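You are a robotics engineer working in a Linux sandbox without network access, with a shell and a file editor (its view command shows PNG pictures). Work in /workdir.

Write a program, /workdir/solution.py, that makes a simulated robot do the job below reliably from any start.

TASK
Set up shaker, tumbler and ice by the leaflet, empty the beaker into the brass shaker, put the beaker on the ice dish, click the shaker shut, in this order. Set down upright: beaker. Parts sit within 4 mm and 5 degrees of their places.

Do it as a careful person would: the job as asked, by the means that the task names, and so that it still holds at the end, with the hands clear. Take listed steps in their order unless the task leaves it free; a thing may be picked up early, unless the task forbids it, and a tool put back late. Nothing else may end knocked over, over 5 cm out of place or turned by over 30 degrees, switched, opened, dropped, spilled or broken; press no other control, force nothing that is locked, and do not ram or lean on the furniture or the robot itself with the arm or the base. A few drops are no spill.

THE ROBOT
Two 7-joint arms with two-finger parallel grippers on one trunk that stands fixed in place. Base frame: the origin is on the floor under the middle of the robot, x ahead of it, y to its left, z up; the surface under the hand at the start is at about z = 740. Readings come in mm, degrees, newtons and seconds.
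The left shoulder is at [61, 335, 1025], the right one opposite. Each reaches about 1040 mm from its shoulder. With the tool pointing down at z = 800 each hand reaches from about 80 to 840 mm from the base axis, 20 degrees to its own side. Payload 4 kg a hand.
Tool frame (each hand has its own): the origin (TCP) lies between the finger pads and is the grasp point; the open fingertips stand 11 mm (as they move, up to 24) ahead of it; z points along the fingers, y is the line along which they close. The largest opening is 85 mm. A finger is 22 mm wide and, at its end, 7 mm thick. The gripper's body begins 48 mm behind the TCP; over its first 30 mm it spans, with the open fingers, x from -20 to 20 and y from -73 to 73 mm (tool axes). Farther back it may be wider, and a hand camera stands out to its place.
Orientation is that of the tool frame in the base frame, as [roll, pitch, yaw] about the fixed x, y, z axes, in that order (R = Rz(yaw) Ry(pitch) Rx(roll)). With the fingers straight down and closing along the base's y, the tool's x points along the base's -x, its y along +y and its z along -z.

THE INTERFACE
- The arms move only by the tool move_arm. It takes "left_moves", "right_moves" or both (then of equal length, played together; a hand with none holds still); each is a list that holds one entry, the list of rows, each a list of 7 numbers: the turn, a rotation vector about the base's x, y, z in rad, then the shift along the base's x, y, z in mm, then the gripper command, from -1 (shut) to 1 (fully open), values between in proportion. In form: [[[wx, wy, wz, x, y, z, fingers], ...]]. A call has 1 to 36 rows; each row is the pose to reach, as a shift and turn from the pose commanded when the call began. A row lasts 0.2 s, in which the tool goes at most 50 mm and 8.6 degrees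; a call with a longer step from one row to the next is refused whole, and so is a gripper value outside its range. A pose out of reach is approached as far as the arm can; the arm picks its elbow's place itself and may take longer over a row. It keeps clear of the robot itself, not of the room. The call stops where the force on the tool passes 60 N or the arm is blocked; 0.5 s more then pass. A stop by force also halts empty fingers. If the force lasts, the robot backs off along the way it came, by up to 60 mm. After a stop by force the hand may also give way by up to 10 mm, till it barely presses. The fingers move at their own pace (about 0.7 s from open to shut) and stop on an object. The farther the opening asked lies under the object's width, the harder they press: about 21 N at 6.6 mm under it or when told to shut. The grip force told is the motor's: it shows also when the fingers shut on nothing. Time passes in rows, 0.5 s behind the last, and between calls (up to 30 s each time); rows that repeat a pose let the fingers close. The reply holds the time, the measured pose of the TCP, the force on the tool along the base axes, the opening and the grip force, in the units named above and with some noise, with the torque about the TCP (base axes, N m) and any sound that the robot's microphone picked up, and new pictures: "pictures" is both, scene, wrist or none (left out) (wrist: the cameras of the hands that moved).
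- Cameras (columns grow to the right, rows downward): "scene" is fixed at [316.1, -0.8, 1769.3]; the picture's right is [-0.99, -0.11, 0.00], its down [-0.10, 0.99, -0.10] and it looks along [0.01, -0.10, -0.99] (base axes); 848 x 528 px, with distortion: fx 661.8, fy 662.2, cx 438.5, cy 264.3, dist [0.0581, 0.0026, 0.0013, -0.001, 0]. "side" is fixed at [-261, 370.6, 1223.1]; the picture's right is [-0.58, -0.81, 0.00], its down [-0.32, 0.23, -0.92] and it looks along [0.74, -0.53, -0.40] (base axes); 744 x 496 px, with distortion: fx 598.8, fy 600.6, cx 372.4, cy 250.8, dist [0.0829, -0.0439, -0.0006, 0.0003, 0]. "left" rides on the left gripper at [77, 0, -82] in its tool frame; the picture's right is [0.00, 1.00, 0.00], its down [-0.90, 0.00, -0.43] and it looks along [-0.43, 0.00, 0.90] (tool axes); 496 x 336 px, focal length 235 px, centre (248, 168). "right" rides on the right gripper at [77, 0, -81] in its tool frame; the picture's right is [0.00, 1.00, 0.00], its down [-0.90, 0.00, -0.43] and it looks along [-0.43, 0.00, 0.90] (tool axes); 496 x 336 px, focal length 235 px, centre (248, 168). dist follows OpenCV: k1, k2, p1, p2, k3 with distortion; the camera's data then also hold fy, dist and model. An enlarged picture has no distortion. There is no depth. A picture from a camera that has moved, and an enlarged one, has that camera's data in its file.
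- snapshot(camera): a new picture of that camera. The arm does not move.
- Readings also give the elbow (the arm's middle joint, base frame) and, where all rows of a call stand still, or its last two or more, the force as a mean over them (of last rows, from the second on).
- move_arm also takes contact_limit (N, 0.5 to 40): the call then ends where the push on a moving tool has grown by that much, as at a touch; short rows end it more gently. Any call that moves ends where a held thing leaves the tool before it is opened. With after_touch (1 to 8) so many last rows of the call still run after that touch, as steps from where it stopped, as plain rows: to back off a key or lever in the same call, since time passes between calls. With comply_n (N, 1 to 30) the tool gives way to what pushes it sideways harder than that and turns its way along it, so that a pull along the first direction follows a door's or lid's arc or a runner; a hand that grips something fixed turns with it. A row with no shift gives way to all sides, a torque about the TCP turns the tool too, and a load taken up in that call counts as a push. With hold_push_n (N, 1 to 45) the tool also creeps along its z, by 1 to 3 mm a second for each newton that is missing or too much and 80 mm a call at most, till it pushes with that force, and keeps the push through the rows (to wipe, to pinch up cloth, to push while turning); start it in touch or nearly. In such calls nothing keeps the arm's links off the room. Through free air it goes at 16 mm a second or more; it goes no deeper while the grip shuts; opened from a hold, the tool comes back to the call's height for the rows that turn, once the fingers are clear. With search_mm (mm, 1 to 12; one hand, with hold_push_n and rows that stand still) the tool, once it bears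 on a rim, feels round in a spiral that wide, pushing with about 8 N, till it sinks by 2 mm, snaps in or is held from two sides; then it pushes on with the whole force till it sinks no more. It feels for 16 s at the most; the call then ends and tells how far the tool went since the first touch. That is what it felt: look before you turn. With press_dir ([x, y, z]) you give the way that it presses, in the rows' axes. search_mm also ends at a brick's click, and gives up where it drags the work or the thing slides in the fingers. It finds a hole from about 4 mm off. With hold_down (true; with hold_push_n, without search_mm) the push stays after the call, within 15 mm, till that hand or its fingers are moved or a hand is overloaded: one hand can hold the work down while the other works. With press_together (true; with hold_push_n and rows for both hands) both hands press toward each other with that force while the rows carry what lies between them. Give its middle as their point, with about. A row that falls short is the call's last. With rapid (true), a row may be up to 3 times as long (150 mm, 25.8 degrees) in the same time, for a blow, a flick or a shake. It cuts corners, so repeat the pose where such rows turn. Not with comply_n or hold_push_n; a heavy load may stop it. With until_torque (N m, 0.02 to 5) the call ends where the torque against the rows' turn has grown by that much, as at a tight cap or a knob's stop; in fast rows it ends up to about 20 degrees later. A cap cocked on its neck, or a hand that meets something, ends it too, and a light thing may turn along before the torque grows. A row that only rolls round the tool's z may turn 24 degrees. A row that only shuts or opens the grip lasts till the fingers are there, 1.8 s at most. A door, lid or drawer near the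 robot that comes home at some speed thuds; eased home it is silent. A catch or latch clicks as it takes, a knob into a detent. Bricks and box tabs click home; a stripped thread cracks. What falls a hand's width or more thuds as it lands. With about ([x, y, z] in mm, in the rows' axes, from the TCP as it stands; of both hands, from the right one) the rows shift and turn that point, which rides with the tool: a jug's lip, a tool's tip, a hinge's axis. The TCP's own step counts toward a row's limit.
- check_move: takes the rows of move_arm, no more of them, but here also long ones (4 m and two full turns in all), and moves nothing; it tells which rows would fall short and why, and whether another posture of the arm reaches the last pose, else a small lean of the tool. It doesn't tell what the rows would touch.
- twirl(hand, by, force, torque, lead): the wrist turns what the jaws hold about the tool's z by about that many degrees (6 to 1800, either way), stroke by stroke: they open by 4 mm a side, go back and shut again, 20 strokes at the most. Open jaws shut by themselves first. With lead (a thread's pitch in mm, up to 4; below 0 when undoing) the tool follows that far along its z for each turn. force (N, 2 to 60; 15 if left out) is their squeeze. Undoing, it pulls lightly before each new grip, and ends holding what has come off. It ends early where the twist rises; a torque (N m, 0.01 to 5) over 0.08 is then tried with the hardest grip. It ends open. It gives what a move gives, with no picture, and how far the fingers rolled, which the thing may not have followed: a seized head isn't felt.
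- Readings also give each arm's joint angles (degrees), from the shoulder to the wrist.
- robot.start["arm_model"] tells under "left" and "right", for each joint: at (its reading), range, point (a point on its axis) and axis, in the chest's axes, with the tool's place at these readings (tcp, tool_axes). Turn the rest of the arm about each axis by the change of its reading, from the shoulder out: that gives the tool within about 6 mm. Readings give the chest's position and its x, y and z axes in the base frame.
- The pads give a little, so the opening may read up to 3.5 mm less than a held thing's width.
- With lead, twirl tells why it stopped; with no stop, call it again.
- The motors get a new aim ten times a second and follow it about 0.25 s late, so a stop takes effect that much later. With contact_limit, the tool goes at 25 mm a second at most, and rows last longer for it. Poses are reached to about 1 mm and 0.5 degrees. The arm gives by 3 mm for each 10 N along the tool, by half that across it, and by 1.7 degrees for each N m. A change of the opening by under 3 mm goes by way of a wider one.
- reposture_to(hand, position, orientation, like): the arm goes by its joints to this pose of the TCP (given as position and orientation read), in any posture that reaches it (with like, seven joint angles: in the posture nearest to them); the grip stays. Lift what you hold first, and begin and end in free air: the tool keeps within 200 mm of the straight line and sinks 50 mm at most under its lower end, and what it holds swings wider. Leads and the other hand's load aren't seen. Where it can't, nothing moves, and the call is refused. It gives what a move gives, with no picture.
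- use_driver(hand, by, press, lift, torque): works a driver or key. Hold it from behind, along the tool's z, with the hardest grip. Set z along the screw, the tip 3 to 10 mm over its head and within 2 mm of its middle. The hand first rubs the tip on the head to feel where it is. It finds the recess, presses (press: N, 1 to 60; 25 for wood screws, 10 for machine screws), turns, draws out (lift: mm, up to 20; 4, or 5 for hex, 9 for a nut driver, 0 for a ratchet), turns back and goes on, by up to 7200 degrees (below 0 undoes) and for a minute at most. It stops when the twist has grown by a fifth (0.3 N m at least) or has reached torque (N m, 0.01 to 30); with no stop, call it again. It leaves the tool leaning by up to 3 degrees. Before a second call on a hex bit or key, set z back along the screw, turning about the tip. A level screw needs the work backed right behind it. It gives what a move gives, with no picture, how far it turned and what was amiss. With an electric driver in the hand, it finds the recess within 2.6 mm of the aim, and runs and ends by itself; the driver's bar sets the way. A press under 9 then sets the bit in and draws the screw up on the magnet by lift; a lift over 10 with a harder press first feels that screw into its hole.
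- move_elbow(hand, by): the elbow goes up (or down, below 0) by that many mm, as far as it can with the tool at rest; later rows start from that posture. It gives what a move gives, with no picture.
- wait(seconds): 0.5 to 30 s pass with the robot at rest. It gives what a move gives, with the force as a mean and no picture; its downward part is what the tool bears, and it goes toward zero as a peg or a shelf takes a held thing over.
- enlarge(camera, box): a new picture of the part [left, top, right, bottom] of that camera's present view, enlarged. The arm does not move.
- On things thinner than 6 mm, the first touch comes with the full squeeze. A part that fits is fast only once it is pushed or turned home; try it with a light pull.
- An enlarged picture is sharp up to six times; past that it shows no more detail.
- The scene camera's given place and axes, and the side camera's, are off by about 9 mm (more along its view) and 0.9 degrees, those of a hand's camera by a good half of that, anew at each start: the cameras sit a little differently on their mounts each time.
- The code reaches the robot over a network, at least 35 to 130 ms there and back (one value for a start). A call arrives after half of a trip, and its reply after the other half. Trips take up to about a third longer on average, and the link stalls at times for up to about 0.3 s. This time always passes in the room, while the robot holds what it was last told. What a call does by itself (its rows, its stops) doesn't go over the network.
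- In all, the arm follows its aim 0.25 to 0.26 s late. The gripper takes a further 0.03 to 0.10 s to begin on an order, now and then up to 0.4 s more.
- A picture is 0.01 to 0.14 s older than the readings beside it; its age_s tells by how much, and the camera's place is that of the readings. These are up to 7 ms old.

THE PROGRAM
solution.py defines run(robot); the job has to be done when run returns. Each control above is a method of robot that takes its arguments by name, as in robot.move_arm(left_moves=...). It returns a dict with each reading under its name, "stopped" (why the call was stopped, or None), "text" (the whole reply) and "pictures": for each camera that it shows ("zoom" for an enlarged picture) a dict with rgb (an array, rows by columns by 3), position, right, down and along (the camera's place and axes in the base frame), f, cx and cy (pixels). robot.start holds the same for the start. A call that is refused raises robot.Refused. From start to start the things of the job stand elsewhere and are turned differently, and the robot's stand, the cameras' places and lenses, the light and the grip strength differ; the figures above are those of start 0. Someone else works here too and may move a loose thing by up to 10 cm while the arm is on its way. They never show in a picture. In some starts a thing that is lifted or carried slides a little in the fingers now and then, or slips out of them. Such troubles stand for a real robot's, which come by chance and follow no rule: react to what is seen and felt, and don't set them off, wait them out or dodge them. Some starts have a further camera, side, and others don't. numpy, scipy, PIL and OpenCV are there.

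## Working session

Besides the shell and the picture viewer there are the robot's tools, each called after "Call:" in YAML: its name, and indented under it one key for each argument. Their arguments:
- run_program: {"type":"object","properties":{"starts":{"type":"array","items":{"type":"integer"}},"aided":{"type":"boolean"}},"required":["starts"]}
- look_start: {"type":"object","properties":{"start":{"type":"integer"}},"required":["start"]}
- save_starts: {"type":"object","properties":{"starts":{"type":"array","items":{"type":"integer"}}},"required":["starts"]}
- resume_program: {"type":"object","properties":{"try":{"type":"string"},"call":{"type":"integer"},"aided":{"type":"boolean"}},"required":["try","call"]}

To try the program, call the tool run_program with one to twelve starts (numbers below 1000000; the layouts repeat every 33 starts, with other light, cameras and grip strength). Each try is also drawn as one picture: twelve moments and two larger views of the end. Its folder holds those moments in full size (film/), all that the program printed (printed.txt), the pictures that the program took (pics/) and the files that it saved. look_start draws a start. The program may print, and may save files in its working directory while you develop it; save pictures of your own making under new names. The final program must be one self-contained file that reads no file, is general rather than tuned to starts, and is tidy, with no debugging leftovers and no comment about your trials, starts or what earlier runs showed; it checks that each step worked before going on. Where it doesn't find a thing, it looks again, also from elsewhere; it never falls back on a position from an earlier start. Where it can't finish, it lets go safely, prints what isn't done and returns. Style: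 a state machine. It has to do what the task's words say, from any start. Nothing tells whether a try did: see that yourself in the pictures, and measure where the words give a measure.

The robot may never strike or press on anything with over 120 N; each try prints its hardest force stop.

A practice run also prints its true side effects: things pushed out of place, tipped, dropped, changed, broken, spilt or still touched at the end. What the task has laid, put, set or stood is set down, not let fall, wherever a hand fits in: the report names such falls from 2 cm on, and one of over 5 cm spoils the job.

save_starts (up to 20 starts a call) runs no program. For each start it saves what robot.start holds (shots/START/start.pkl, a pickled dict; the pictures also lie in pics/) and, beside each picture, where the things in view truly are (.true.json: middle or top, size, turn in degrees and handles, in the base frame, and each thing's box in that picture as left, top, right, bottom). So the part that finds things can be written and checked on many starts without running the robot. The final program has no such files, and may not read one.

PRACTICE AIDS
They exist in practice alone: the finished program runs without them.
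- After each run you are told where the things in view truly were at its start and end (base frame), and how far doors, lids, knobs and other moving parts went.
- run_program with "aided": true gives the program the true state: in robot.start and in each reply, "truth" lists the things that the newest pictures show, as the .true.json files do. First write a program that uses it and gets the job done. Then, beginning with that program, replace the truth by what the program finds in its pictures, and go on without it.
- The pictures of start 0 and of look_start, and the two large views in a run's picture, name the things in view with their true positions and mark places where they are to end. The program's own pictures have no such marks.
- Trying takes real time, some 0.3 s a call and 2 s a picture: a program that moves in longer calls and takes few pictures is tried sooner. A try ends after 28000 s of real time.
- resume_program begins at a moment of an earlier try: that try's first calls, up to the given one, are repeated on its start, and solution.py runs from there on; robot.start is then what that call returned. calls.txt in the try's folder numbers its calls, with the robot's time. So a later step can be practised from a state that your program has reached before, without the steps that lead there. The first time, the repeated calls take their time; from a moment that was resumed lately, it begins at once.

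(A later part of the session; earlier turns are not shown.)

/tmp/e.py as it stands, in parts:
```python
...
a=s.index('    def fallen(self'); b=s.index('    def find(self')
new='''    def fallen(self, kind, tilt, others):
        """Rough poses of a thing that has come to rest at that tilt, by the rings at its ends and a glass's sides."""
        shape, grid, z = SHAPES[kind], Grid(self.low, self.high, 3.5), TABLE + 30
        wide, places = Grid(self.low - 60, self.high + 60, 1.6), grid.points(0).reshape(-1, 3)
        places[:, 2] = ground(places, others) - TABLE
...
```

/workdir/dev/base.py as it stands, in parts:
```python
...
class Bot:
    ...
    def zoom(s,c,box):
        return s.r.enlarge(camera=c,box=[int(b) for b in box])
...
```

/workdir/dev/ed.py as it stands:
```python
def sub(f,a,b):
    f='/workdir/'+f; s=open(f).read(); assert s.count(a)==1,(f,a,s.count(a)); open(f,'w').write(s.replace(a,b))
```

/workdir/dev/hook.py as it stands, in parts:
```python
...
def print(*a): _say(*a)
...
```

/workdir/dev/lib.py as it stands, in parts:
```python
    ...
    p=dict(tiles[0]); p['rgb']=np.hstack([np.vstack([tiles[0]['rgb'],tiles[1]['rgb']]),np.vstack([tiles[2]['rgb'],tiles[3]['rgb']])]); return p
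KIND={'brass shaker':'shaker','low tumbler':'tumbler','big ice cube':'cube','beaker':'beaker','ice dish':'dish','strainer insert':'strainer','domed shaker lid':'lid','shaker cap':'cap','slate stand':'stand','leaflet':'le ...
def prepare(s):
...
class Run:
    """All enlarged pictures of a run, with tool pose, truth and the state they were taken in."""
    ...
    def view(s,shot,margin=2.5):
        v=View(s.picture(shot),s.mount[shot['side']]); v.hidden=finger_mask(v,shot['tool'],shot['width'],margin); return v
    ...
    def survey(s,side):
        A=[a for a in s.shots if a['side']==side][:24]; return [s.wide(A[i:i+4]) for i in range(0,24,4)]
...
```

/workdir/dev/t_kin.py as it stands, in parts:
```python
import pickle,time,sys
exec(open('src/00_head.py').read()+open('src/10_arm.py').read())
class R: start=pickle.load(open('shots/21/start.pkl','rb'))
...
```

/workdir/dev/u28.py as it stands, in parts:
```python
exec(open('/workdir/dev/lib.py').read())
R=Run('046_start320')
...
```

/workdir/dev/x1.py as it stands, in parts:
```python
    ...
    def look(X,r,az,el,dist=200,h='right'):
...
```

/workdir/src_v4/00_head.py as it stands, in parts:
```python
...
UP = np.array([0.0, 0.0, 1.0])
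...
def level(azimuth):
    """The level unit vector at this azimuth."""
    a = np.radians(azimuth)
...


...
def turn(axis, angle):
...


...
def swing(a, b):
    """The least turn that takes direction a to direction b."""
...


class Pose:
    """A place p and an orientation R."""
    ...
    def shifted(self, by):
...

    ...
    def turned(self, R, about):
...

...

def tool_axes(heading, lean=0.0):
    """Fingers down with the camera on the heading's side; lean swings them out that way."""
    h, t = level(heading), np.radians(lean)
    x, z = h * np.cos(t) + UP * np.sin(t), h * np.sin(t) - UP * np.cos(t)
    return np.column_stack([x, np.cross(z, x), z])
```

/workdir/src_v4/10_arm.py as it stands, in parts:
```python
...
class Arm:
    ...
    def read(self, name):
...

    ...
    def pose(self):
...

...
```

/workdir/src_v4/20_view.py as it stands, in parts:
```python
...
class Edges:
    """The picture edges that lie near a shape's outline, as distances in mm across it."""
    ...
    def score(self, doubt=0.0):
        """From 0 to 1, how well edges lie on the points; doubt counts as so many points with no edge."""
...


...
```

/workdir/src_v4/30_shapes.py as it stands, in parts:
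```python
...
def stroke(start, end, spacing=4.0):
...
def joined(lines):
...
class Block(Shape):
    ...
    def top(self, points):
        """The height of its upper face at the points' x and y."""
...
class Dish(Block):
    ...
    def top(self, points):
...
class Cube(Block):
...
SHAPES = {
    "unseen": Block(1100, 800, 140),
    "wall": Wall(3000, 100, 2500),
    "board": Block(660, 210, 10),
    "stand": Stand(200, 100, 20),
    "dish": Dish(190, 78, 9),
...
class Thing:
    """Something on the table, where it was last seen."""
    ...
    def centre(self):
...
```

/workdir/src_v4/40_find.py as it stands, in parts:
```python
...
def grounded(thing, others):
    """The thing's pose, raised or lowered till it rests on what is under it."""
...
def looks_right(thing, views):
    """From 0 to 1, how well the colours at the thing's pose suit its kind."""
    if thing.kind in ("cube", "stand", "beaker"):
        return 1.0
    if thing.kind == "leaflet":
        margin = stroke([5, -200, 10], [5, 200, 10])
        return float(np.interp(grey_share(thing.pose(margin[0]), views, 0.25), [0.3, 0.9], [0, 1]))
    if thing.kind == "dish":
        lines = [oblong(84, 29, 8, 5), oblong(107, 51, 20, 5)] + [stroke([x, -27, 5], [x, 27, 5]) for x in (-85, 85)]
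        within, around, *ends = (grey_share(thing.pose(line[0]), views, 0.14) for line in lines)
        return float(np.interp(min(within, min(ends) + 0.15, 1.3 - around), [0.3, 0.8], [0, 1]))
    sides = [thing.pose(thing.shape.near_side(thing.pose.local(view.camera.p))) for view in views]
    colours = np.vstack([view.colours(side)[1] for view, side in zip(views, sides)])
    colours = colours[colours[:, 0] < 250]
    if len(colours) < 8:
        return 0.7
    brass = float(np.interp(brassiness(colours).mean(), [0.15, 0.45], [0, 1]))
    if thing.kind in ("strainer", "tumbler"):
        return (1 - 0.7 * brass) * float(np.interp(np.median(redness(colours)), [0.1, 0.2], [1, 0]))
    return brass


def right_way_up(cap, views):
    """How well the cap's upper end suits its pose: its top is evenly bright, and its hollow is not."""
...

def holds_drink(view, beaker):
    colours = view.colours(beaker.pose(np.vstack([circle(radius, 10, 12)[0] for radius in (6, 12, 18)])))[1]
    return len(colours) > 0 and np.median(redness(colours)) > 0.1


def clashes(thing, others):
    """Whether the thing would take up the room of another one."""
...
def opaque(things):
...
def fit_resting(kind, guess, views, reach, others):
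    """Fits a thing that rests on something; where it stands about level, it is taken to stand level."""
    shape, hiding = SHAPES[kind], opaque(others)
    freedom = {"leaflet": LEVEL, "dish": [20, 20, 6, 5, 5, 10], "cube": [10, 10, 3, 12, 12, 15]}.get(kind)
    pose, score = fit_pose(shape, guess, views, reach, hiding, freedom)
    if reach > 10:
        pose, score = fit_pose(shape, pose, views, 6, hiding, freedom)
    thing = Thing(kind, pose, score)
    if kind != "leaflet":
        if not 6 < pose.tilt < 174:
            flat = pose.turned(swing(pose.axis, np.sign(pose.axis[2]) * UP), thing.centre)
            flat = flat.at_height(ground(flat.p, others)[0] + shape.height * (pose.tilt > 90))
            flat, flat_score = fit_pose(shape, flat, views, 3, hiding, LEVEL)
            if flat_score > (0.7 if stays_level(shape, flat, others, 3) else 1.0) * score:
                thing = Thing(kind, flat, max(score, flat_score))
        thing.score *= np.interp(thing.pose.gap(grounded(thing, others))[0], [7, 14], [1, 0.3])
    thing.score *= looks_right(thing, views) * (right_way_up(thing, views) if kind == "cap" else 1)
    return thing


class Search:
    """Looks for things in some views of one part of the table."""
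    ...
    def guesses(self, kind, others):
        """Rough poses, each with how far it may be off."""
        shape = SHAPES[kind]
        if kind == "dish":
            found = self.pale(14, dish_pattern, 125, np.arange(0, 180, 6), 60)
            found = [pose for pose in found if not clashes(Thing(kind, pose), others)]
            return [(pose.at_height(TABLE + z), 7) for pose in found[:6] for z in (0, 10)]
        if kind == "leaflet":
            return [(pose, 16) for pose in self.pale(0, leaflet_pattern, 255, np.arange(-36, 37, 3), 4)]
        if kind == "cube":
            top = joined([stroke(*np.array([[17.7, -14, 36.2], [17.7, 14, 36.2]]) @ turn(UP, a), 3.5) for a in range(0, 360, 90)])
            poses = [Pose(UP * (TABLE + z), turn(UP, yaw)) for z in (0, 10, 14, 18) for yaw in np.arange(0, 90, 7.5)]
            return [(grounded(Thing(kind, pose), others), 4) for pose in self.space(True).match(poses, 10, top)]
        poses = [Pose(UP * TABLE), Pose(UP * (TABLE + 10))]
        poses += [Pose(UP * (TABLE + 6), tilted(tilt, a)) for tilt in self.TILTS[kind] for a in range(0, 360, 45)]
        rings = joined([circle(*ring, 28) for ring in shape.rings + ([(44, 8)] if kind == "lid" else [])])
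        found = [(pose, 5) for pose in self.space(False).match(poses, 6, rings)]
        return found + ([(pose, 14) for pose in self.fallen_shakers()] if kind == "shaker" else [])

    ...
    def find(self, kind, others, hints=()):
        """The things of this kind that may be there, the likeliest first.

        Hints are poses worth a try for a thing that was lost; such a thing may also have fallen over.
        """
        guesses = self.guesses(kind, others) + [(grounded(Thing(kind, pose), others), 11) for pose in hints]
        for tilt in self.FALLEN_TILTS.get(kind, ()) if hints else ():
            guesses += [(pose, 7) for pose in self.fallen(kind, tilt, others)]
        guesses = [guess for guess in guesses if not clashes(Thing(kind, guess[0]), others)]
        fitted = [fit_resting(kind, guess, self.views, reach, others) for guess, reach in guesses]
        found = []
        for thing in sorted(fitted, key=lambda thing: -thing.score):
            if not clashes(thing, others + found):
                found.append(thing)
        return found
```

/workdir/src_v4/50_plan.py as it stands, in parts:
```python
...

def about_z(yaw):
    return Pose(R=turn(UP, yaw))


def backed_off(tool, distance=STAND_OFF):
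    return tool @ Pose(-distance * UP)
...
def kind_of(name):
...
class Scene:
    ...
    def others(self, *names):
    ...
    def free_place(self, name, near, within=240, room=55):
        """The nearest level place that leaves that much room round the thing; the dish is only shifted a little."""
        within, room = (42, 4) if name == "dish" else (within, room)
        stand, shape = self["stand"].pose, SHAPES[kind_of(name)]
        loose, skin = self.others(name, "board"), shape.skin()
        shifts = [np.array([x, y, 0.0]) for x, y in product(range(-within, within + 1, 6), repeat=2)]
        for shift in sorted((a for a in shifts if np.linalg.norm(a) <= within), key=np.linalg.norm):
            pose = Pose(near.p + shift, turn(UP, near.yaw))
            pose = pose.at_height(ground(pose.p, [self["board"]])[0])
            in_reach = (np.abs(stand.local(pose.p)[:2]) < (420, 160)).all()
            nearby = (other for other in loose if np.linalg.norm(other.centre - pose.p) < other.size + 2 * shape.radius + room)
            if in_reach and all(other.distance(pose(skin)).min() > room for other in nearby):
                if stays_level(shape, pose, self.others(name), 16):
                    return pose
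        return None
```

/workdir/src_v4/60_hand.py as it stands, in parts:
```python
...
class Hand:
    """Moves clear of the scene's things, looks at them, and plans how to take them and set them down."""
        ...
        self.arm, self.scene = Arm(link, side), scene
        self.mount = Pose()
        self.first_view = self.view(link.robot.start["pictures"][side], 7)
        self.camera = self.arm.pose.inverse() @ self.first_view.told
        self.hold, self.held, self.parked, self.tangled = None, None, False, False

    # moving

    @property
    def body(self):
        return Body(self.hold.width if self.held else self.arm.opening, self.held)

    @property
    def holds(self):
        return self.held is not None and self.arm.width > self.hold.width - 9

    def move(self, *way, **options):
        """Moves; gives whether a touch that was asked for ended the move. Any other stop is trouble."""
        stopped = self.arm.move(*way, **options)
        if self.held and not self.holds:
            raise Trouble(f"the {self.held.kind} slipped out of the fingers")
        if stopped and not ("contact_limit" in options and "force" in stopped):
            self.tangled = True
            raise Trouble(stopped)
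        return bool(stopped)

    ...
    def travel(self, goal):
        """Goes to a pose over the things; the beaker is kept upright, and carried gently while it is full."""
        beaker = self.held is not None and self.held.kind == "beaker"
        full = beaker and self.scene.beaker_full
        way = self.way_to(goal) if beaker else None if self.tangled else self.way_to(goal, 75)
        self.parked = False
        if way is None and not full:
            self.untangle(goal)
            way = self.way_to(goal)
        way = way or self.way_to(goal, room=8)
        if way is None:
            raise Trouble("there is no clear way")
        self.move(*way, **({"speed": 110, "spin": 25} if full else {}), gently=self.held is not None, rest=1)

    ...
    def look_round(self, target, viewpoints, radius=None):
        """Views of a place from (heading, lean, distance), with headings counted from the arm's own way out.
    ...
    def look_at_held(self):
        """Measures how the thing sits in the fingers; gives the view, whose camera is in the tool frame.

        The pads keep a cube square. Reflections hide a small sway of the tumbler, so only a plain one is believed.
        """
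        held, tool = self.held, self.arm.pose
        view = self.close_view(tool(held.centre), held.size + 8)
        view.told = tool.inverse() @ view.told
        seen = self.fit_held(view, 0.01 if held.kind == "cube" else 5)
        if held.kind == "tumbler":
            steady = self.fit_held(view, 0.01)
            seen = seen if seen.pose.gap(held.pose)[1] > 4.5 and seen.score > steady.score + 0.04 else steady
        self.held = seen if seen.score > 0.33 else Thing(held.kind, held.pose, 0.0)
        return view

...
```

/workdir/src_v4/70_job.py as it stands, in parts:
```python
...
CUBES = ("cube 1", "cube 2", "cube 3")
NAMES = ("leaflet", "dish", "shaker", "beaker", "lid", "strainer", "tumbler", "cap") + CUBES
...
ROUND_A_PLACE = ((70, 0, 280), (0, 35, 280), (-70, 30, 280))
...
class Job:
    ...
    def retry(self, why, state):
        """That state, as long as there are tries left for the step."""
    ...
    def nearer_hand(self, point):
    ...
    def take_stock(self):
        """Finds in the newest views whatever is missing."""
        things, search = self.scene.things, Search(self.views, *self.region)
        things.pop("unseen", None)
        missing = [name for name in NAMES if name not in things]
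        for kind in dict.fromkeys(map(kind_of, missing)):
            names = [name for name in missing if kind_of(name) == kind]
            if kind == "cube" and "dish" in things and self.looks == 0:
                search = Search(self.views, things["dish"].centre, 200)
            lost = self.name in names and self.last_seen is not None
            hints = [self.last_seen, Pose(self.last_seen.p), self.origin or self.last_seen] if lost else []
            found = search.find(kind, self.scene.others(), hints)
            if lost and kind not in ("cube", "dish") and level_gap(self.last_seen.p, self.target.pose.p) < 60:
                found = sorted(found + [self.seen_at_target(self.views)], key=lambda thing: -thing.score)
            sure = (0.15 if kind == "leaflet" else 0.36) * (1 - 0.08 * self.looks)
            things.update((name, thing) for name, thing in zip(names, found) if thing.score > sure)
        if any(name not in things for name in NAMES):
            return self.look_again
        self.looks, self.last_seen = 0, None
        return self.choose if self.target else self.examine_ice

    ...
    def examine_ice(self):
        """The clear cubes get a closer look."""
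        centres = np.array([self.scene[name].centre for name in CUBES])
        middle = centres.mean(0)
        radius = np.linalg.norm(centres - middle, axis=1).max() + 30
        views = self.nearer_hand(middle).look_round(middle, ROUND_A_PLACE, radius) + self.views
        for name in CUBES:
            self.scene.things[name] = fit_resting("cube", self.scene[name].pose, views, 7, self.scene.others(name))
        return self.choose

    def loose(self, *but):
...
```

View /workdir/v/a.png

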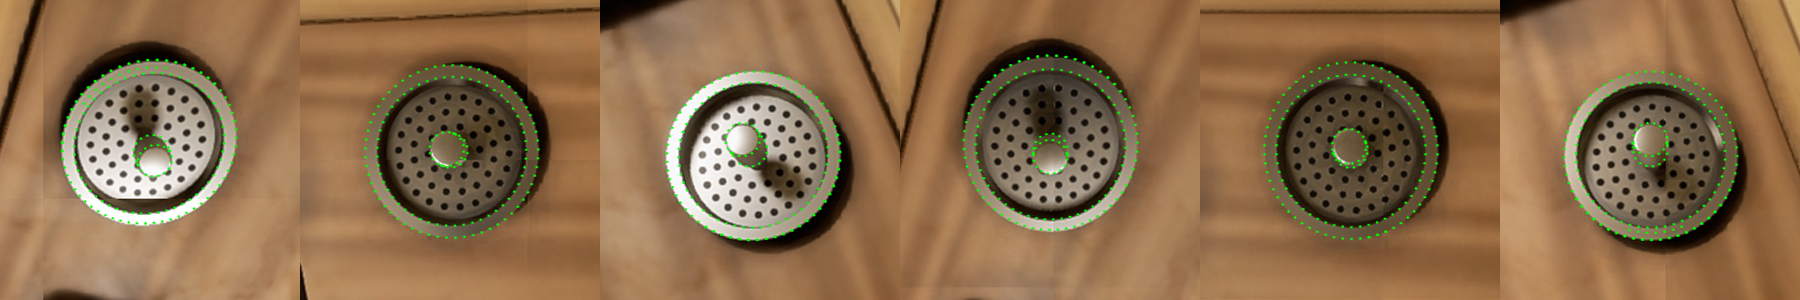

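```bash
cd /workdir && sed -n '/^class Edges/,/^def fit_pose/p' src/20_view.py; sed -n '/^class Cube(/,/^class Stand/p' src/30_shapes.py | head -60; for r in runs/0[2-4]*; do n=$(ls $r/pics 2>/dev/null | grep -c zoom.png); [ -f $r/log.pkl ] && [ $n -gt 50 ] && echo -n "$(basename $r):$n "; done; ls data | wc -l
```

```text
class Edges:
    """The picture edges that lie near a shape's outline, as distances in mm across it."""

    KEPT = 5

    def __init__(self, shape, pose, views, reach, others=()):
        parts = [self.search(shape, pose, view, k, reach, others) for k, view in enumerate(views)]
        parts = [part for part in parts if part]
        self.count = sum(len(part[0]) for part in parts)
        if parts:
            self.points, self.normals, self.offsets, self.strengths, self.grain, self.view = (
                np.concatenate(a) for a in zip(*parts))

    def search(self, shape, pose, view, number, reach, others):
        camera = view.camera
        pixel, depth = view.project(pose(shape.middle))
        if not view.shows(pixel, -view.f * (shape.radius + shape.height) / depth, masked=False):
            return None
        points, tangents = shape.outline(pose.local(camera.p))
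        points, tangents = pose(points), tangents @ pose.R.T
        pixels, depth = view.project(points)
        keep = view.shows(pixels) & (depth > 30)
        for other in others:
            keep[keep] = ~other.hides(points[keep], camera.p)
        if keep.sum() < 4:
            return None
        points, tangents, pixels, depth = (a[keep] for a in (points, tangents, pixels, depth))
        normals = unit(np.cross(points - camera.p, tangents))
        flat = (normals @ camera.R)[:, :2]
        grain = depth / view.f * np.linalg.norm(flat, axis=1)
        flat = unit(flat).astype(np.float32)
        span = int(np.clip(reach / np.median(grain), 3, 150)) + 1
        path = pixels[:, None] + np.arange(-span, span + 1)[:, None] * flat[:, None]
        slopes = cv2.remap(view.slopes(shape.by_warmth), path.astype(np.float32), None, cv2.INTER_LINEAR)
        strength = np.maximum(edge_strength(slopes, flat[:, :1], flat[:, 1:]), 0) * view.shows(path, 1)
        before, here, after = strength[:, :-2], strength[:, 1:-1], strength[:, 2:]
        tops = np.where((here > before) & (here >= after), here, 0)
        where = np.arange(1 - span, span) + 0.5 * (before - after) / np.minimum(before - 2 * here + after, -1e-9)
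        best = np.argsort(-tops / (1 + (where / span) ** 2), axis=1)[:, :self.KEPT]
        tops, where = np.take_along_axis(tops, best, 1), np.take_along_axis(where, best, 1)
        offsets = np.where(tops > 0, where, 1e3) * grain[:, None]
        strengths = tops ** 2 / (tops ** 2 + shape.contrast ** 2)
        return points, normals, offsets, strengths, grain, np.full(len(points), number)

    def levers(self, about):
        """How far a shift and a turn about that point carry each point across the outline."""
        return np.hstack([self.normals, np.cross(self.points - about, self.normals)])

    def match(self, moved, slack):
        width = np.hypot(slack, 0.7 * self.grain)
        return self.strengths * np.exp(-0.5 * ((self.offsets - moved[..., None]) / width[:, None]) ** 2), width

    def settle(self, levers, starts, stiffness, slacks, rest=0.0):
        """From each start, the small move that lays the outline best onto edges; gives the best one."""
        moves = np.array(starts, float)
        for slack in slacks:
            for _ in range(3):
                fit, width = self.match(moves @ levers.T, slack)
                total = fit.sum(2)
                goal = (fit * self.offsets).sum(2) / (total + 1e-9)
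                weighted = (total / (total + 0.15) / width ** 2)[:, :, None] * levers
                moves = np.linalg.solve(levers.T @ weighted + np.diag(stiffness),
                                        ((goal[:, None] @ weighted)[:, 0] + stiffness * rest)[..., None])[..., 0]
        merit = self.match(moves @ levers.T, slacks[-1])[0].max(2).sum(1)
        return moves[np.argmax(merit - 0.1 * (moves - rest) ** 2 @ stiffness)]

    def score(self, doubt=0.0):
        """From 0 to 1, how well edges lie on the points; doubt counts as so many points with no edge."""
        if not self.count:
            return 0.0
        return float(self.match(np.zeros(self.count), 0.4)[0].max(1).sum() / (self.count + doubt))


def fit_pose(shape, pose, views, reach, others=(), freedom=None):
class Cube(Block):
    contrast, clear = 0.02, True

    def outline(self, eye):
        seen, lines = eye - self.middle, []
        for along, a, b in ((0, 1, 2), (1, 2, 0), (2, 0, 1)):
            for sa, sb in ((1, 1), (1, -1), (-1, 1), (-1, -1)):
                if sa * seen[a] > 18.5 or sb * seen[b] > 18.5:
                    mid = self.middle + 17.7 * (sa * np.eye(3)[a] + sb * np.eye(3)[b])
                    lines.append(stroke(mid - 14 * np.eye(3)[along], mid + 14 * np.eye(3)[along], 3))
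        return joined(lines) if lines else (np.zeros((0, 3)), np.zeros((0, 3)))


class CubeFromAbove(Cube):
    """Its rounded corners tell it from a cube that shows through it."""

    contrast = 0.05

    def outline(self, eye):
        return oblong(18.5, 18.5, 3, 34, 20)


class Leaflet(Shape):
    """The card on its easel; its origin is the middle of its lower edge, and it leans back along x."""

    radius, height = 290.0, 265.0
    SLOPE = np.array([153.0, 0.0, 265.0])
    middle = SLOPE / 4

    def outline(self, eye):
        side = np.array([0, 210.0, 0])
        return joined([stroke(-side, side, 6)] + [stroke(s * side, s * side + self.SLOPE / 2, 6) for s in (1, -1)])

    def distance(self, points):
        x, y, z = np.moveaxis(points, -1, 0)
        out = np.stack([points @ unit([-self.SLOPE[2], 0, self.SLOPE[0]]), np.abs(y) - 210, z - 265, x - 200], -1)
        return np.linalg.norm(np.maximum(out, 0), axis=-1) + np.minimum(out.max(-1), 0)


class Round(Shape):
    """A body of revolution, by its profile of (radius, height) and the rings that show as edges.

    With a bead, its one ring is the middle of a round rim of that radius. Rings of the radii in under show from below.
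    """

    def __init__(self, profile, rings, bead=0.0, clear=False, under=()):
        self.profile, self.rings, self.bead, self.clear = np.array(profile, float), rings, bead, clear
        self.under = [(radius, 0) for radius in under]
        self.contrast = 0.03 if clear else 0.04
        self.radius, self.height = self.profile.max(0)
        self.middle = UP * self.height / 2
        steps = np.diff(self.profile, axis=0)
        self.normals = np.vstack([[0, -1], unit(np.column_stack([steps[:, 1], -steps[:, 0]])), [0, 1]])

    def radius_at(self, z):
        return np.interp(z, self.profile[:, 1], self.profile[:, 0])

    def skin(self):
        """Points on its surface, the lowest first."""
        heights = np.union1d(self.profile[:, 1], np.arange(0, self.height, 12))
020_start59:136 021_start59:145 025_start34:112 025_start35:114 025_start37:131 025_start39:114 025_start40:112 025_start43:112 025_start44:127 025_start46:112 027_start66:138 027_start69:125 027_start71:146 027_start82:164 027_start88:131 027_start91:128 027_start95:131 027_start98:143 028_start102:152 028_start104:114 028_start124:112 028_start128:114 028_start129:127 028_start82:127 028_start98:162 028_start99:127 030_start131:111 031_start108:144 031_start113:114 031_start114:113 031_start117:112 031_start118:112 031_start119:113 031_start120:159 032_start138:114 032_start139:131 032_start140:146 032_start144:144 032_start149:179 032_start154:116 032_start155:303 033_start156:125 033_start158:126 033_start159:346 033_start160:135 033_start163:114 033_start188:163 033_start221:389 034_start159:87 036_start133:113 036_start134:131 036_start136:125 036_start142:113 036_start182:158 036_start254:156 036_start287:130 039_start133:87 040_start133:76 044_start133:275 045_start133:84 046_start308:144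 046_start314:162 046_start319:120 046_start320:221 046_start323:112 046_start327:180 046_start332:115 10
```

```bash
cd /workdir && cat > dev/u29.py <<'E'
exec(open('/workdir/dev/lib.py').read())
cv2.setNumThreads(1)
class Side(Cube):
    def __init__(s,a): Cube.__init__(s,37,37,37); s.a=a
    def outline(s,eye): return stroke(*np.array([[17.7,-14,36.2],[17.7,14,36.2]])@turn(UP,s.a),3)
names=[r.split('/')[1] for r in sorted(glob.glob('runs/0[2-4]*')) if os.path.exists(r+'/log.pkl') and len(glob.glob(r+'/pics/*zoom.png'))>100]
names=[n for n in names if n[:3] not in('020','021','044')][int(sys.argv[1])::2]
for n in names:
  try:
    R=Run(n); j=R.job
    if R.ck[0][0]>125: continue
    V=R.survey('right')+R.survey('left'); A=[s for s in R.shots if s['call']<=R.ck[0][0]][48:]
    if len(A)!=3: print('skip',n,len(A),file=sys.stderr); continue
    C=[R.view(s) for s in A]
    T={}
    for s in R.shots[:51]:
        for t in s['truth']:
            if t['name']=='big ice cube': T[tuple(np.round(np.array(t['centre'])/15))]=np.array(t['centre'])
    oth=[t for k,t in j.scene.things.items() if not k.startswith('cube')]; hid=opaque(oth); out=[]
    for tag,views in (('V',V),('CV',C+V)):
        for t in Search(views,j.scene['dish'].centre,200).find('cube',oth):
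            if t.score<0.22: continue
            sides=sorted(Edges(Side(a),t.pose,views,2,hid).score(3) for a in range(0,360,90))
            err=min(np.linalg.norm(t.centre-c) for c in T.values())
            out.append((n,tag,float(t.score),[float(a) for a in sides],float(err),float(t.pose.tilt),float(np.linalg.norm(t.centre-j.scene['dish'].centre)),float(t.centre[2]-grounded(t,oth)(t.shape.middle)[2])))
    for o in out: print(repr(o),flush=True)
  except Exception as e: print('err',n,repr(e),file=sys.stderr)
E
export OMP_NUM_THREADS=1 OPENBLAS_NUM_THREADS=1; (python3 dev/u29.py 0 > /tmp/cu0.txt 2>/tmp/ce0.txt &) ; python3 dev/u29.py 1 > /tmp/cu1.txt 2>/tmp/ce1.txt; sleep 20; cat /tmp/ce?.txt; wc -l /tmp/cu?.txt
```

```text
skip 032_start140 0
skip 031_start108 0
skip 032_start144 0
skip 046_start308 0
  231 /tmp/cu0.txt
  227 /tmp/cu1.txt
  458 total
```

```bash
cd /workdir && pgrep -f u29; cat > dev/u30.py <<'E'
import numpy as np
D=[eval(l) for f in ('/tmp/cu0.txt','/tmp/cu1.txt') for l in open(f)]
for tag in ('V','CV'):
  for name,f in (('score',lambda d:d[2]),('worst',lambda d:d[3][0]),('two worst',lambda d:np.mean(d[3][:2])),('mix',lambda d:.5*d[2]+.5*d[3][0]),('mix2',lambda d:.5*d[2]+.25*d[3][0]+.25*d[3][1])):
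    m=[]
    for n in sorted({d[0] for d in D}):
        T=[f(d) for d in D if d[0]==n and d[1]==tag and d[4]<6]; F=[f(d) for d in D if d[0]==n and d[1]==tag and d[4]>=6]
        m.append((round((min(T) if len(T)>=3 else 0)-max(F+[0]),2),n[-8:],round(min(T),2),round(max(F+[0]),2),len(T)))
    m.sort(); print(tag,name,[(float(a[0]),a[1][-3:],float(a[2]),float(a[3]),a[4]) for a in m[:6]],'minT',min(a[2] for a in m),'maxF',max(a[3] for a in m))
for d in D:
    if d[4]>=6 and d[2]>0.36: print(d[0],d[1],round(d[2],2),np.round(d[3],2),'err %.0f tilt %.0f dist %.0f z %.1f'%d[4:])
print('true dist max',sorted(round(d[6]) for d in D if d[4]<6)[-6:], 'z',np.percentile([d[7] for d in D if d[4]<6],[0,2,98,100]))
E
python3 dev/u30.py
```

```text
V score [(-0.46, '136', 0.47, 0.46, 2), (-0.45, '117', 0.54, 0.45, 2), (-0.36, '158', 0.46, 0.36, 2), (-0.1, '149', 0.36, 0.45, 3), (-0.05, '314', 0.43, 0.48, 3), (-0.01, '182', 0.39, 0.39, 3)] minT 0.36 maxF 0.48
V worst [(-0.34, '158', 0.17, 0.34, 2), (-0.24, '136', 0.17, 0.24, 2), (-0.06, '114', 0.12, 0.18, 3), (-0.05, 't88', 0.08, 0.12, 3), (-0.03, '102', 0.19, 0.22, 3), (-0.02, 't46', 0.11, 0.13, 3)] minT 0.07 maxF 0.34
V two worst [(-0.37, '158', 0.2, 0.37, 2), (-0.27, '136', 0.17, 0.27, 2), (-0.16, '117', 0.26, 0.16, 2), (-0.07, 't88', 0.11, 0.18, 3), (-0.07, '114', 0.14, 0.21, 3), (-0.02, 't46', 0.18, 0.2, 3)] minT 0.11 maxF 0.37
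V mix [(-0.35, '158', 0.34, 0.35, 2), (-0.32, '136', 0.32, 0.32, 2), (-0.23, '117', 0.36, 0.23, 2), (0.01, '149', 0.25, 0.24, 3), (0.04, '114', 0.28, 0.24, 3), (0.06, 't88', 0.24, 0.18, 3)] minT 0.24 maxF 0.35
V mix2 [(-0.36, '158', 0.36, 0.36, 2), (-0.33, '136', 0.32, 0.33, 2), (-0.3, '117', 0.4, 0.3, 2), (0.01, '149', 0.28, 0.27, 3), (0.03, 't44', 0.32, 0.28, 3), (0.05, 't88', 0.26, 0.21, 3)] minT 0.26 maxF 0.36
CV score [(-0.4, '149', 0.41, 0.4, 2), (0.01, '314', 0.41, 0.4, 3), (0.03, 't39', 0.44, 0.4, 3), (0.05, 't37', 0.49, 0.44, 3), (0.05, '182', 0.45, 0.4, 3), (0.08, 't43', 0.53, 0.44, 3)] minT 0.41 maxF 0.44
CV worst [(-0.37, '149', 0.35, 0.37, 2), (-0.03, '114', 0.15, 0.18, 3), (0.01, 't69', 0.25, 0.25, 3), (0.01, '102', 0.15, 0.14, 3), (0.07, '133', 0.16, 0.09, 3), (0.07, '136', 0.12, 0.04, 3)] minT 0.11 maxF 0.37
CV two worst [(-0.42, '149', 0.37, 0.42, 2), (-0.03, '124', 0.19, 0.22, 3), (-0.02, '114', 0.19, 0.21, 3), (0.01, '134', 0.18, 0.17, 3), (0.02, '102', 0.22, 0.2, 3), (0.03, 't69', 0.29, 0.26, 3)] minT 0.14 maxF 0.42
CV mix [(-0.39, '149', 0.38, 0.39, 2), (0.08, '114', 0.32, 0.24, 3), (0.09, '136', 0.3, 0.21, 3), (0.12, '163', 0.31, 0.19, 3), (0.13, 't37', 0.36, 0.23, 3), (0.13, 't43', 0.35, 0.22, 3)] minT 0.3 maxF 0.39
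CV mix2 [(-0.41, '149', 0.39, 0.41, 2), (0.07, 't37', 0.37, 0.29, 3), (0.07, '136', 0.31, 0.24, 3), (0.09, '114', 0.34, 0.26, 3), (0.1, '134', 0.33, 0.22, 3), (0.11, '124', 0.35, 0.24, 3)] minT 0.31 maxF 0.41
025_start37 V 0.48 [0.02 0.28 0.45 0.61] err 140 tilt 7 dist 176 z 6.9
025_start37 CV 0.44 [0.02 0.27 0.45 0.61] err 140 tilt 7 dist 176 z 6.8
025_start44 V 0.4 [0.   0.34 0.42 0.52] err 78 tilt 10 dist 130 z 5.3
031_start117 V 0.45 [0.   0.31 0.42 0.61] err 13 tilt 9 dist 77 z 1.0
032_start149 V 0.45 [0.03 0.16 0.42 0.83] err 140 tilt 9 dist 111 z 1.8
032_start149 CV 0.4 [0.37 0.47 0.52 0.63] err 9 tilt 7 dist 50 z -4.8
036_start136 V 0.46 [0.01 0.2  0.45 0.82] err 138 tilt 5 dist 174 z 7.1
036_start136 V 0.39 [0.24 0.29 0.33 0.68] err 7 tilt 4 dist 62 z -9.1
036_start136 CV 0.37 [0.04 0.16 0.31 0.54] err 138 tilt 9 dist 173 z 6.7
036_start182 V 0.39 [0.02 0.19 0.37 0.64] err 141 tilt 5 dist 111 z 3.0
036_start182 CV 0.4 [0.01 0.16 0.39 0.64] err 140 tilt 5 dist 111 z -3.0
046_start314 V 0.48 [0.1  0.13 0.65 0.7 ] err 143 tilt 11 dist 110 z -2.6
046_start314 CV 0.4 [0.07 0.13 0.49 0.57] err 143 tilt 10 dist 110 z -3.6
046_start327 V 0.47 [0.   0.04 0.41 0.78] err 142 tilt 10 dist 176 z 0.9
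025_start39 V 0.41 [0.   0.2  0.21 0.67] err 140 tilt 2 dist 201 z -1.4
025_start39 CV 0.4 [0.   0.2  0.21 0.67] err 140 tilt 2 dist 201 z -1.4
025_start43 CV 0.44 [0.   0.02 0.55 0.73] err 142 tilt 6 dist 176 z 1.7
033_start156 V 0.41 [0.01 0.03 0.39 0.75] err 68 tilt 10 dist 196 z -6.8
046_start332 V 0.43 [0.03 0.32 0.4  0.72] err 78 tilt 10 dist 130 z -0.3
046_start332 CV 0.43 [0.03 0.32 0.4  0.72] err 78 tilt 10 dist 130 z -0.3
true dist max [177, 178, 187, 187, 189, 190] z [-8.0493874  -3.68678187  0.08225597  3.40315053]
```

```bash
cd /workdir && cat > dev/u30.py <<'E'
import numpy as np
D=[eval(l) for f in ('/tmp/cu0.txt','/tmp/cu1.txt') for l in open(f)]
I=np.interp
for tag in ('V','CV'):
  for name,f in (('score',lambda d:d[2]),('a',lambda d:d[2]*I(d[3][0],[.02,.12],[.6,1])),('b',lambda d:d[2]*I(d[3][0],[.0,.16],[.6,1])),('c',lambda d:d[2]*I(d[3][0],[.0,.2],[.7,1])),('d',lambda d:d[2]*I(d[3][0]/d[3][3],[.0,.25],[.6,1])),('e',lambda d:d[2]*I(d[3][0]/d[3][3],[.05,.3],[.65,1]))):
    m=[]
    for n in sorted({d[0] for d in D}):
        T=[f(d) for d in D if d[0]==n and d[1]==tag and d[4]<12]; F=[f(d) for d in D if d[0]==n and d[1]==tag and d[4]>=15]
        m.append((round(min(T)-max(F+[0]),2),n[-8:],round(min(T),2),round(max(F+[0]),2),len(T)))
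    m.sort(); print(tag,name,[(float(a[0]),a[1][-3:],float(a[2]),float(a[3])) for a in m[:5]],'minT',sorted(float(a[2]) for a in m)[:4],'maxF',sorted(float(a[3]) for a in m)[-4:])
E
python3 dev/u30.py
```

```text
V score [(-0.1, '149', 0.36, 0.45), (-0.07, '136', 0.39, 0.46), (-0.05, '314', 0.43, 0.48), (-0.01, '182', 0.39, 0.39), (0.0, 't39', 0.41, 0.41)] minT [0.36, 0.36, 0.39, 0.39] maxF [0.46, 0.47, 0.48, 0.48]
V a [(-0.01, '314', 0.43, 0.44), (0.06, '149', 0.36, 0.29), (0.09, 't88', 0.33, 0.24), (0.11, 't82', 0.4, 0.29), (0.12, '136', 0.39, 0.28)] minT [0.33, 0.36, 0.36, 0.37] maxF [0.29, 0.29, 0.3, 0.44]
V b [(0.02, '314', 0.43, 0.4), (0.03, '149', 0.34, 0.31), (0.09, '114', 0.4, 0.3), (0.1, 't88', 0.32, 0.22), (0.1, '136', 0.39, 0.29)] minT [0.32, 0.34, 0.36, 0.36] maxF [0.3, 0.31, 0.31, 0.4]
V c [(-0.01, '149', 0.33, 0.34), (0.02, '314', 0.43, 0.4), (0.06, '136', 0.39, 0.33), (0.08, '327', 0.41, 0.33), (0.09, 't88', 0.33, 0.24)] minT [0.33, 0.33, 0.36, 0.37] maxF [0.33, 0.34, 0.35, 0.4]
V d [(0.03, '314', 0.43, 0.39), (0.05, '149', 0.35, 0.3), (0.1, '136', 0.39, 0.29), (0.11, 't82', 0.4, 0.3), (0.11, '158', 0.36, 0.25)] minT [0.35, 0.36, 0.38, 0.39] maxF [0.3, 0.3, 0.31, 0.39]
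V e [(0.03, '149', 0.33, 0.29), (0.06, '314', 0.43, 0.37), (0.09, '136', 0.39, 0.3), (0.1, '327', 0.41, 0.3), (0.11, '114', 0.41, 0.3)] minT [0.33, 0.36, 0.36, 0.36] maxF [0.3, 0.3, 0.31, 0.37]
CV score [(0.01, '314', 0.41, 0.4), (0.03, 't39', 0.44, 0.4), (0.05, 't37', 0.49, 0.44), (0.05, '182', 0.45, 0.4), (0.08, 't43', 0.53, 0.44)] minT [0.4, 0.41, 0.41, 0.42] maxF [0.4, 0.43, 0.44, 0.44]
CV a [(0.08, '314', 0.41, 0.33), (0.13, '113', 0.46, 0.32), (0.13, '158', 0.44, 0.31), (0.16, '149', 0.4, 0.24), (0.16, '323', 0.48, 0.33)] minT [0.4, 0.41, 0.41, 0.42] maxF [0.31, 0.32, 0.33, 0.33]
CV b [(0.1, '314', 0.41, 0.32), (0.14, '113', 0.46, 0.32), (0.15, '158', 0.44, 0.29), (0.16, '136', 0.43, 0.26), (0.17, '323', 0.48, 0.31)] minT [0.4, 0.41, 0.41, 0.42] maxF [0.3, 0.31, 0.32, 0.32]
CV c [(0.09, '314', 0.41, 0.33), (0.14, '136', 0.42, 0.29), (0.15, 't39', 0.44, 0.28), (0.16, '113', 0.46, 0.3), (0.16, '114', 0.45, 0.29)] minT [0.4, 0.41, 0.41, 0.42] maxF [0.31, 0.32, 0.32, 0.33]
CV d [(0.09, '314', 0.41, 0.32), (0.13, '113', 0.46, 0.32), (0.13, '158', 0.44, 0.31), (0.16, '323', 0.48, 0.33), (0.18, '114', 0.48, 0.3)] minT [0.4, 0.41, 0.41, 0.42] maxF [0.31, 0.32, 0.32, 0.33]
CV e [(0.11, '314', 0.41, 0.31), (0.13, '113', 0.46, 0.32), (0.13, '158', 0.44, 0.31), (0.16, '323', 0.48, 0.33), (0.17, 't39', 0.44, 0.26)] minT [0.4, 0.41, 0.41, 0.42] maxF [0.31, 0.31, 0.32, 0.33]
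```

```bash
cd /workdir && sed -n '/def make_room/,/def approach/p' src/70_job.py; sed -n '1,/^class Cube(/p' src/30_shapes.py
```

```text
    def make_room(self):
        """Sets aside the loose thing that is nearest to the step's thing or to its target; failing that, the thing itself."""
        own = next(name for name in self.loose() if kind_of(name) == self.step.kind)
        crowded = np.vstack([pose(SHAPES[self.step.kind].skin()) for pose in (self.scene[own].pose, self.target.pose)])
        gaps = {name: self.scene[name].distance(crowded).min() for name in self.loose("leaflet", "dish", own)}
        self.setting_aside = True
        for name in sorted((name for name in gaps if gaps[name] < 50), key=gaps.get) + [own]:
            pose = self.scene[name].pose
            place = self.scene.free_place(name, pose)
            if place and (place.gap(pose)[0] > 10 or pose.tilt > 6) and self.choose_grip([name], Target(place)):
                return self.approach
        self.name = own
        return self.lose(self.scene[own].pose)

    def approach(self):
# ---------------------------------------------------------------- shapes
# A shape's origin is the middle of its foot. Its outline, as seen from an eye in its own frame,
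# is a set of points with their tangents; its distance is below zero inside it.

def circle(radius, z, count=None, x=0.0):
    count = count or int(max(16, radius * 1.5))
    a = (np.arange(count) + 0.5) * 2 * np.pi / count
    return (np.column_stack([x + radius * np.cos(a), radius * np.sin(a), np.full(count, z)]),
            np.column_stack([-np.sin(a), np.cos(a), np.zeros(count)]))


def stroke(start, end, spacing=4.0):
    start, end = np.array(start, float), np.array(end, float)
    count = int(np.linalg.norm(end - start) / spacing) + 2
    return np.linspace(start, end, count), np.tile(unit(end - start), (count, 1))


def joined(lines):
    return np.vstack([line[0] for line in lines]), np.vstack([line[1] for line in lines])


def only(line, keep):
    return line[0][keep], line[1][keep]


def oblong(half_x, half_y, corner, z, corner_points=12):
    """A level rounded oblong, run anticlockwise."""
    x, y = half_x - corner, half_y - corner
    points, tangents = circle(corner, z, corner_points)
    corners = (points + np.sign(points) * [x, y, 0], tangents)
    return joined([corners, stroke([half_x, -y, z], [half_x, y, z]), stroke([x, half_y, z], [-x, half_y, z]),
                   stroke([-half_x, y, z], [-half_x, -y, z]), stroke([-x, -half_y, z], [x, -half_y, z])])


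def facing(line, eye):
    """How far the eye stands on the outer side of each point of a level, anticlockwise line."""
    return ((eye - line[0]) * np.cross(line[1], UP)).sum(1)


class Shape:
    """Its edges are of about that contrast, in colour or in warmth alone; a clear one hides nothing."""

    contrast, by_warmth, clear = 0.04, False, False


class Block(Shape):
    """A shape that fills a box."""

    def __init__(self, length, width, height):
        self.half = np.array([length, width, height]) / 2
        self.height, self.middle = height, UP * height / 2
        self.radius = float(np.hypot(length, width) / 2)

    def distance(self, points):
        out = np.abs(points - self.middle) - self.half
        return np.linalg.norm(np.maximum(out, 0), axis=-1) + np.minimum(out.max(-1), 0)

    def top(self, points):
        """The height of its upper face at the points' x and y."""
        return np.where((np.abs(points[..., :2]) < self.half[:2]).all(-1), self.height, -1e3)

    def skin(self):
        """Points on its surface, the lowest first."""
        return self.middle + self.half * [(x, y, z) for z in (-1, 0, 1) for x in (-1, 0, 1) for y in (-1, 0, 1)]


class Wall(Block):
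    """The wall at the table's right end; it is never in the way of a look."""

    clear = True
    FROM_STAND = 720.0


class Stand(Block):
    """The slate stand; its wells are given by their place along it and their radius."""

    WELLS = {"shaker": (48.0, 36.0), "tumbler": (-54.0, 31.8)}
    FLOOR = 7.8

    def outline(self, eye):
        rim = oblong(100, 50, 13, 18.5)
        lines = [only(rim, facing(rim, eye) < 0)]
        for x, radius in self.WELLS.values():
            lip, floor = circle(radius + 0.7, 18.3, x=x), circle(radius, self.FLOOR - 0.3, x=x)
            lines += [only(lip, facing(lip, eye) > 0.08 * eye[2]), only(floor, facing(floor, eye) < -0.05 * eye[2])]
        return joined(lines)


class Dish(Block):
    """The shiny dish shows best where its steel ends and the wood begins."""

    contrast, by_warmth = 0.1, True
    FLOOR = 4.0

    def outline(self, eye):
        return oblong(95.5, 39.5, 14.5, 7.2)

    def top(self, points):
        return np.where((np.abs(points[..., :2]) < self.half[:2] - 4).all(-1), self.FLOOR, super().top(points))


class Cube(Block):
```

```bash
cd /workdir && cat > /tmp/e.py <<'E'
exec(open('dev/ed.py').read())
sub('src/30_shapes.py','''class Leaflet(Shape):''','''class CubeEdge(Cube):
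    """One edge of its top."""

    LINE = stroke([17.7, -14, 36.2], [17.7, 14, 36.2], 3.3)

    def outline(self, eye):
        return self.LINE


class Leaflet(Shape):''')
sub('src/40_find.py','''def holds_drink(''','''def four_sided(cube, views, hiding):
    """How evenly the four edges of the cube's top show; a corner of the board has only two."""
    edges = [Edges(CubeEdge(37, 37, 37), cube.pose @ about_z(yaw), views, 2, hiding).score(3) for yaw in range(0, 360, 90)]
    return float(np.interp(min(edges) / max(*edges, 0.01), [0.03, 0.28], [0.62, 1]))


def holds_drink(''')
sub('src/40_find.py','''    thing.score *= looks_right(thing, views) * (right_way_up(thing, views) if kind == "cap" else 1)
''','''    thing.score *= four_sided(thing, views, hiding) if kind == "cube" else looks_right(thing, views)
    thing.score *= right_way_up(thing, views) if kind == "cap" else 1
''')
sub('src/40_find.py','''    if thing.kind in ("cube", "stand", "beaker"):
        return 1.0''','''    if thing.kind == "beaker":
        return 1.0''')
sub('src/40_find.py','''            top = joined([stroke(*np.array([[17.7, -14, 36.2], [17.7, 14, 36.2]]) @ turn(UP, a), 3.5) for a in range(0, 360, 90)])
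''','''            top = joined([[part @ turn(UP, a) for part in CubeEdge.LINE] for a in range(0, 360, 90)])
''')
s=open('src/40_find.py').read()
a=s.index('        guesses = [guess for guess in guesses if not clashes')
s=s[:a]+'''        found = self.fitted(kind, guesses, others)
        best = found[:3 if kind == "cube" else 1]
        poses = [pose for thing in best for pose in (thing.pose, thing.pose.turned(swing(thing.pose.axis, UP), thing.centre))]
        around = [Thing(kind, pose.shifted(7 * level(a))) for pose in poses for a in range(0, 360, 60)]
        return self.fitted(kind, [(grounded(thing, others), 5) for thing in around], others, found)

    def fitted(self, kind, guesses, others, known=()):
        """The known things and those fitted from the guesses, the likeliest first and none in another's room."""
        things = [fit_resting(kind, guess, self.views, reach, others)
                  for guess, reach in guesses if not clashes(Thing(kind, guess), others)]
        found = []
        for thing in sorted([*known, *things], key=lambda thing: -thing.score):
            if not clashes(thing, others + found):
                found.append(thing)
        return found


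'''
s=s.replace('''such a thing may also have fallen over.
''','''such a thing may also have fallen over.
        A shadow may draw a fit to one side, so the best ones are tried again from all round.
''')
s=s.replace('''        best = found[:3 if kind == "cube" else 1]''','''        best = found[:{"cube": 3, "leaflet": 0}.get(kind, 1)]''')
open('src/40_find.py','w').write(s)
sub('src/50_plan.py','''def about_z(yaw):
    return Pose(R=turn(UP, yaw))


''','')
sub('src/00_head.py','''def tool_axes(''','''def about_z(yaw):
    return Pose(R=turn(UP, yaw))


def tool_axes(''')
sub('src/50_plan.py','''        within, room = (42, 4) if name == "dish" else (within, room)
        stand, shape = self["stand"].pose, SHAPES[kind_of(name)]
''','''        stand, shape = self["stand"].pose, SHAPES[kind_of(name)]
        within, room, margin = (42, 4, 16) if name == "dish" else (within, room, shape.radius + 6)
''')
sub('src/50_plan.py','self.others(name), 16):','self.others(name), margin):')
sub('src/60_hand.py','''        The pads keep a cube square. Reflections hide a small sway of the tumbler, so only a plain one is believed.''',
'''        The pads keep a cube square, and the drink's weight keeps the beaker upright.
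        Reflections hide a small sway of the tumbler, so only a plain one is believed.''')
sub('src/60_hand.py','''0.01 if held.kind == "cube" else 5)''','''0.01 if held.kind == "cube" or self.holds_full_beaker else 5)''')
sub('src/60_hand.py','''    def move(self, *way, **options):''','''    @property
    def holds_full_beaker(self):
        return self.held is not None and self.held.kind == "beaker" and self.scene.beaker_full

    def move(self, *way, **options):''')
sub('src/60_hand.py','''        beaker = self.held is not None and self.held.kind == "beaker"
        full = beaker and self.scene.beaker_full
''','''        beaker, full = self.held is not None and self.held.kind == "beaker", self.holds_full_beaker
''')
sub('src/70_job.py','''        """The clear cubes get a closer look."""''','''        """The clear cubes get a closer look, and are sought anew with its help."""''')
sub('src/70_job.py','''        views = self.nearer_hand(middle).look_round(middle, ROUND_A_PLACE, radius) + self.views
        for name in CUBES:
            self.scene.things[name] = fit_resting("cube", self.scene[name].pose, views, 7, self.scene.others(name))
        return self.choose
''','''        self.views = self.views + self.nearer_hand(middle).look_round(middle, ROUND_A_PLACE, radius)
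        hints = [self.scene.things.pop(name).pose for name in CUBES]
        found = Search(self.views, middle, radius + 100).find("cube", self.scene.others(), hints)
        found = [cube for cube in found if cube.score > 0.34 - 0.03 * self.tries]
        self.scene.things.update(zip(CUBES, found))
        return self.choose if len(found) >= len(CUBES) else self.retry("a cube is not borne out", self.look_again)
''')
E
python3 /tmp/e.py && grep -n "looks_right" src/*.py && cat > dev/u31.py <<'E'
exec(open('/workdir/dev/lib.py').read())
cv2.setNumThreads(1)
names=[r.split('/')[1] for r in sorted(glob.glob('runs/0[2-4]*')) if os.path.exists(r+'/log.pkl') and len(glob.glob(r+'/pics/*zoom.png'))>100]
names=[n for n in names if n[:3] not in('020','021','044')][::-1][int(sys.argv[1])::2]
for n in names:
  try:
    R=Run(n); j=R.job
    if R.ck[0][0]>125: continue
    V=R.survey('right')+R.survey('left'); A=[s for s in R.shots if s['call']<=R.ck[0][0]][48:]
    if len(A)!=3: continue
    C=[R.view(s) for s in A]; old=dict(j.scene.things)
    T={}
    for s in R.shots[:51]:
        for t in s['truth']: T[(t['name'],*np.round(np.array(t['centre'])/15))]=t
    for k in NAMES: del j.scene.things[k]
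    j.views=V; j.target=None; j.looks=0; j.region=(j.scene['stand'].pose.p+[50,0,0],np.array([290,480])); t0=time.time()
    r=j.take_stock(); t1=time.time(); r2=None
    if r.__name__=='examine_ice':
        Hand.park=lambda s:None; Hand.look_round=lambda s,*a:C; r2=j.examine_ice().__name__
    out=[]
    def err(t):
        u=min((u for u in T.values() if KIND[u['name']]==t.kind),key=lambda u:np.linalg.norm(t.centre-u['centre'])); return float(np.linalg.norm(t.centre-u['centre'])),float(abs(t.pose.tilt-u['tilt'])),float(t.score)
    print(repr((n,r.__name__,r2,t1-t0,time.time()-t1,{k:(err(j.scene[k]) if k in j.scene.things else None,err(old[k])) for k in NAMES[1:]})),flush=True)
  except Exception as e: print('err',n,repr(e),file=sys.stderr)
E
export OMP_NUM_THREADS=1 OPENBLAS_NUM_THREADS=1; (python3 dev/u31.py 0 > /tmp/cu0.txt 2>/tmp/ce0.txt &) ; timeout 560 python3 -c "import time;time.sleep(1)"; (python3 dev/u31.py 1 > /tmp/cu1.txt 2>/tmp/ce1.txt &) ; sleep 200; cat /tmp/ce?.txt; cut -c1-80 /tmp/cu?.txt
```

```text
src/40_find.py:157:def looks_right(thing, views):
src/40_find.py:232:    thing.score *= four_sided(thing, views, hiding) if kind == "cube" else looks_right(thing, views)
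src/60_hand.py:164:        seen.score *= 1 if thing.shape.clear or thing.shape.by_warmth else looks_right(seen, views)
src/70_job.py:162:        seen.score = score * looks_right(seen, views)
('046_start332', 'examine_ice', 'choose', 28.51926064491272, 10.329325914382935,
('046_start323', 'examine_ice', 'choose', 25.047684907913208, 7.084599494934082,
('046_start319', 'examine_ice', 'choose', 26.395323276519775, 11.082904815673828
('036_start254', 'examine_ice', 'choose', 25.716537714004517, 9.822157144546509,
('036_start142', 'examine_ice', 'choose', 27.806354999542236, 8.24808931350708, 
('046_start327', 'examine_ice', 'choose', 26.127904653549194, 9.908593654632568,
('046_start320', 'examine_ice', 'choose', 26.195695161819458, 9.712992906570435,
('046_start314', 'examine_ice', 'choose', 24.96698307991028, 10.291346549987793,
('036_start287', 'examine_ice', 'choose', 27.38545870780945, 9.64044976234436, {
('036_start182', 'examine_ice', 'choose', 24.86103391647339, 9.267582178115845, 
```

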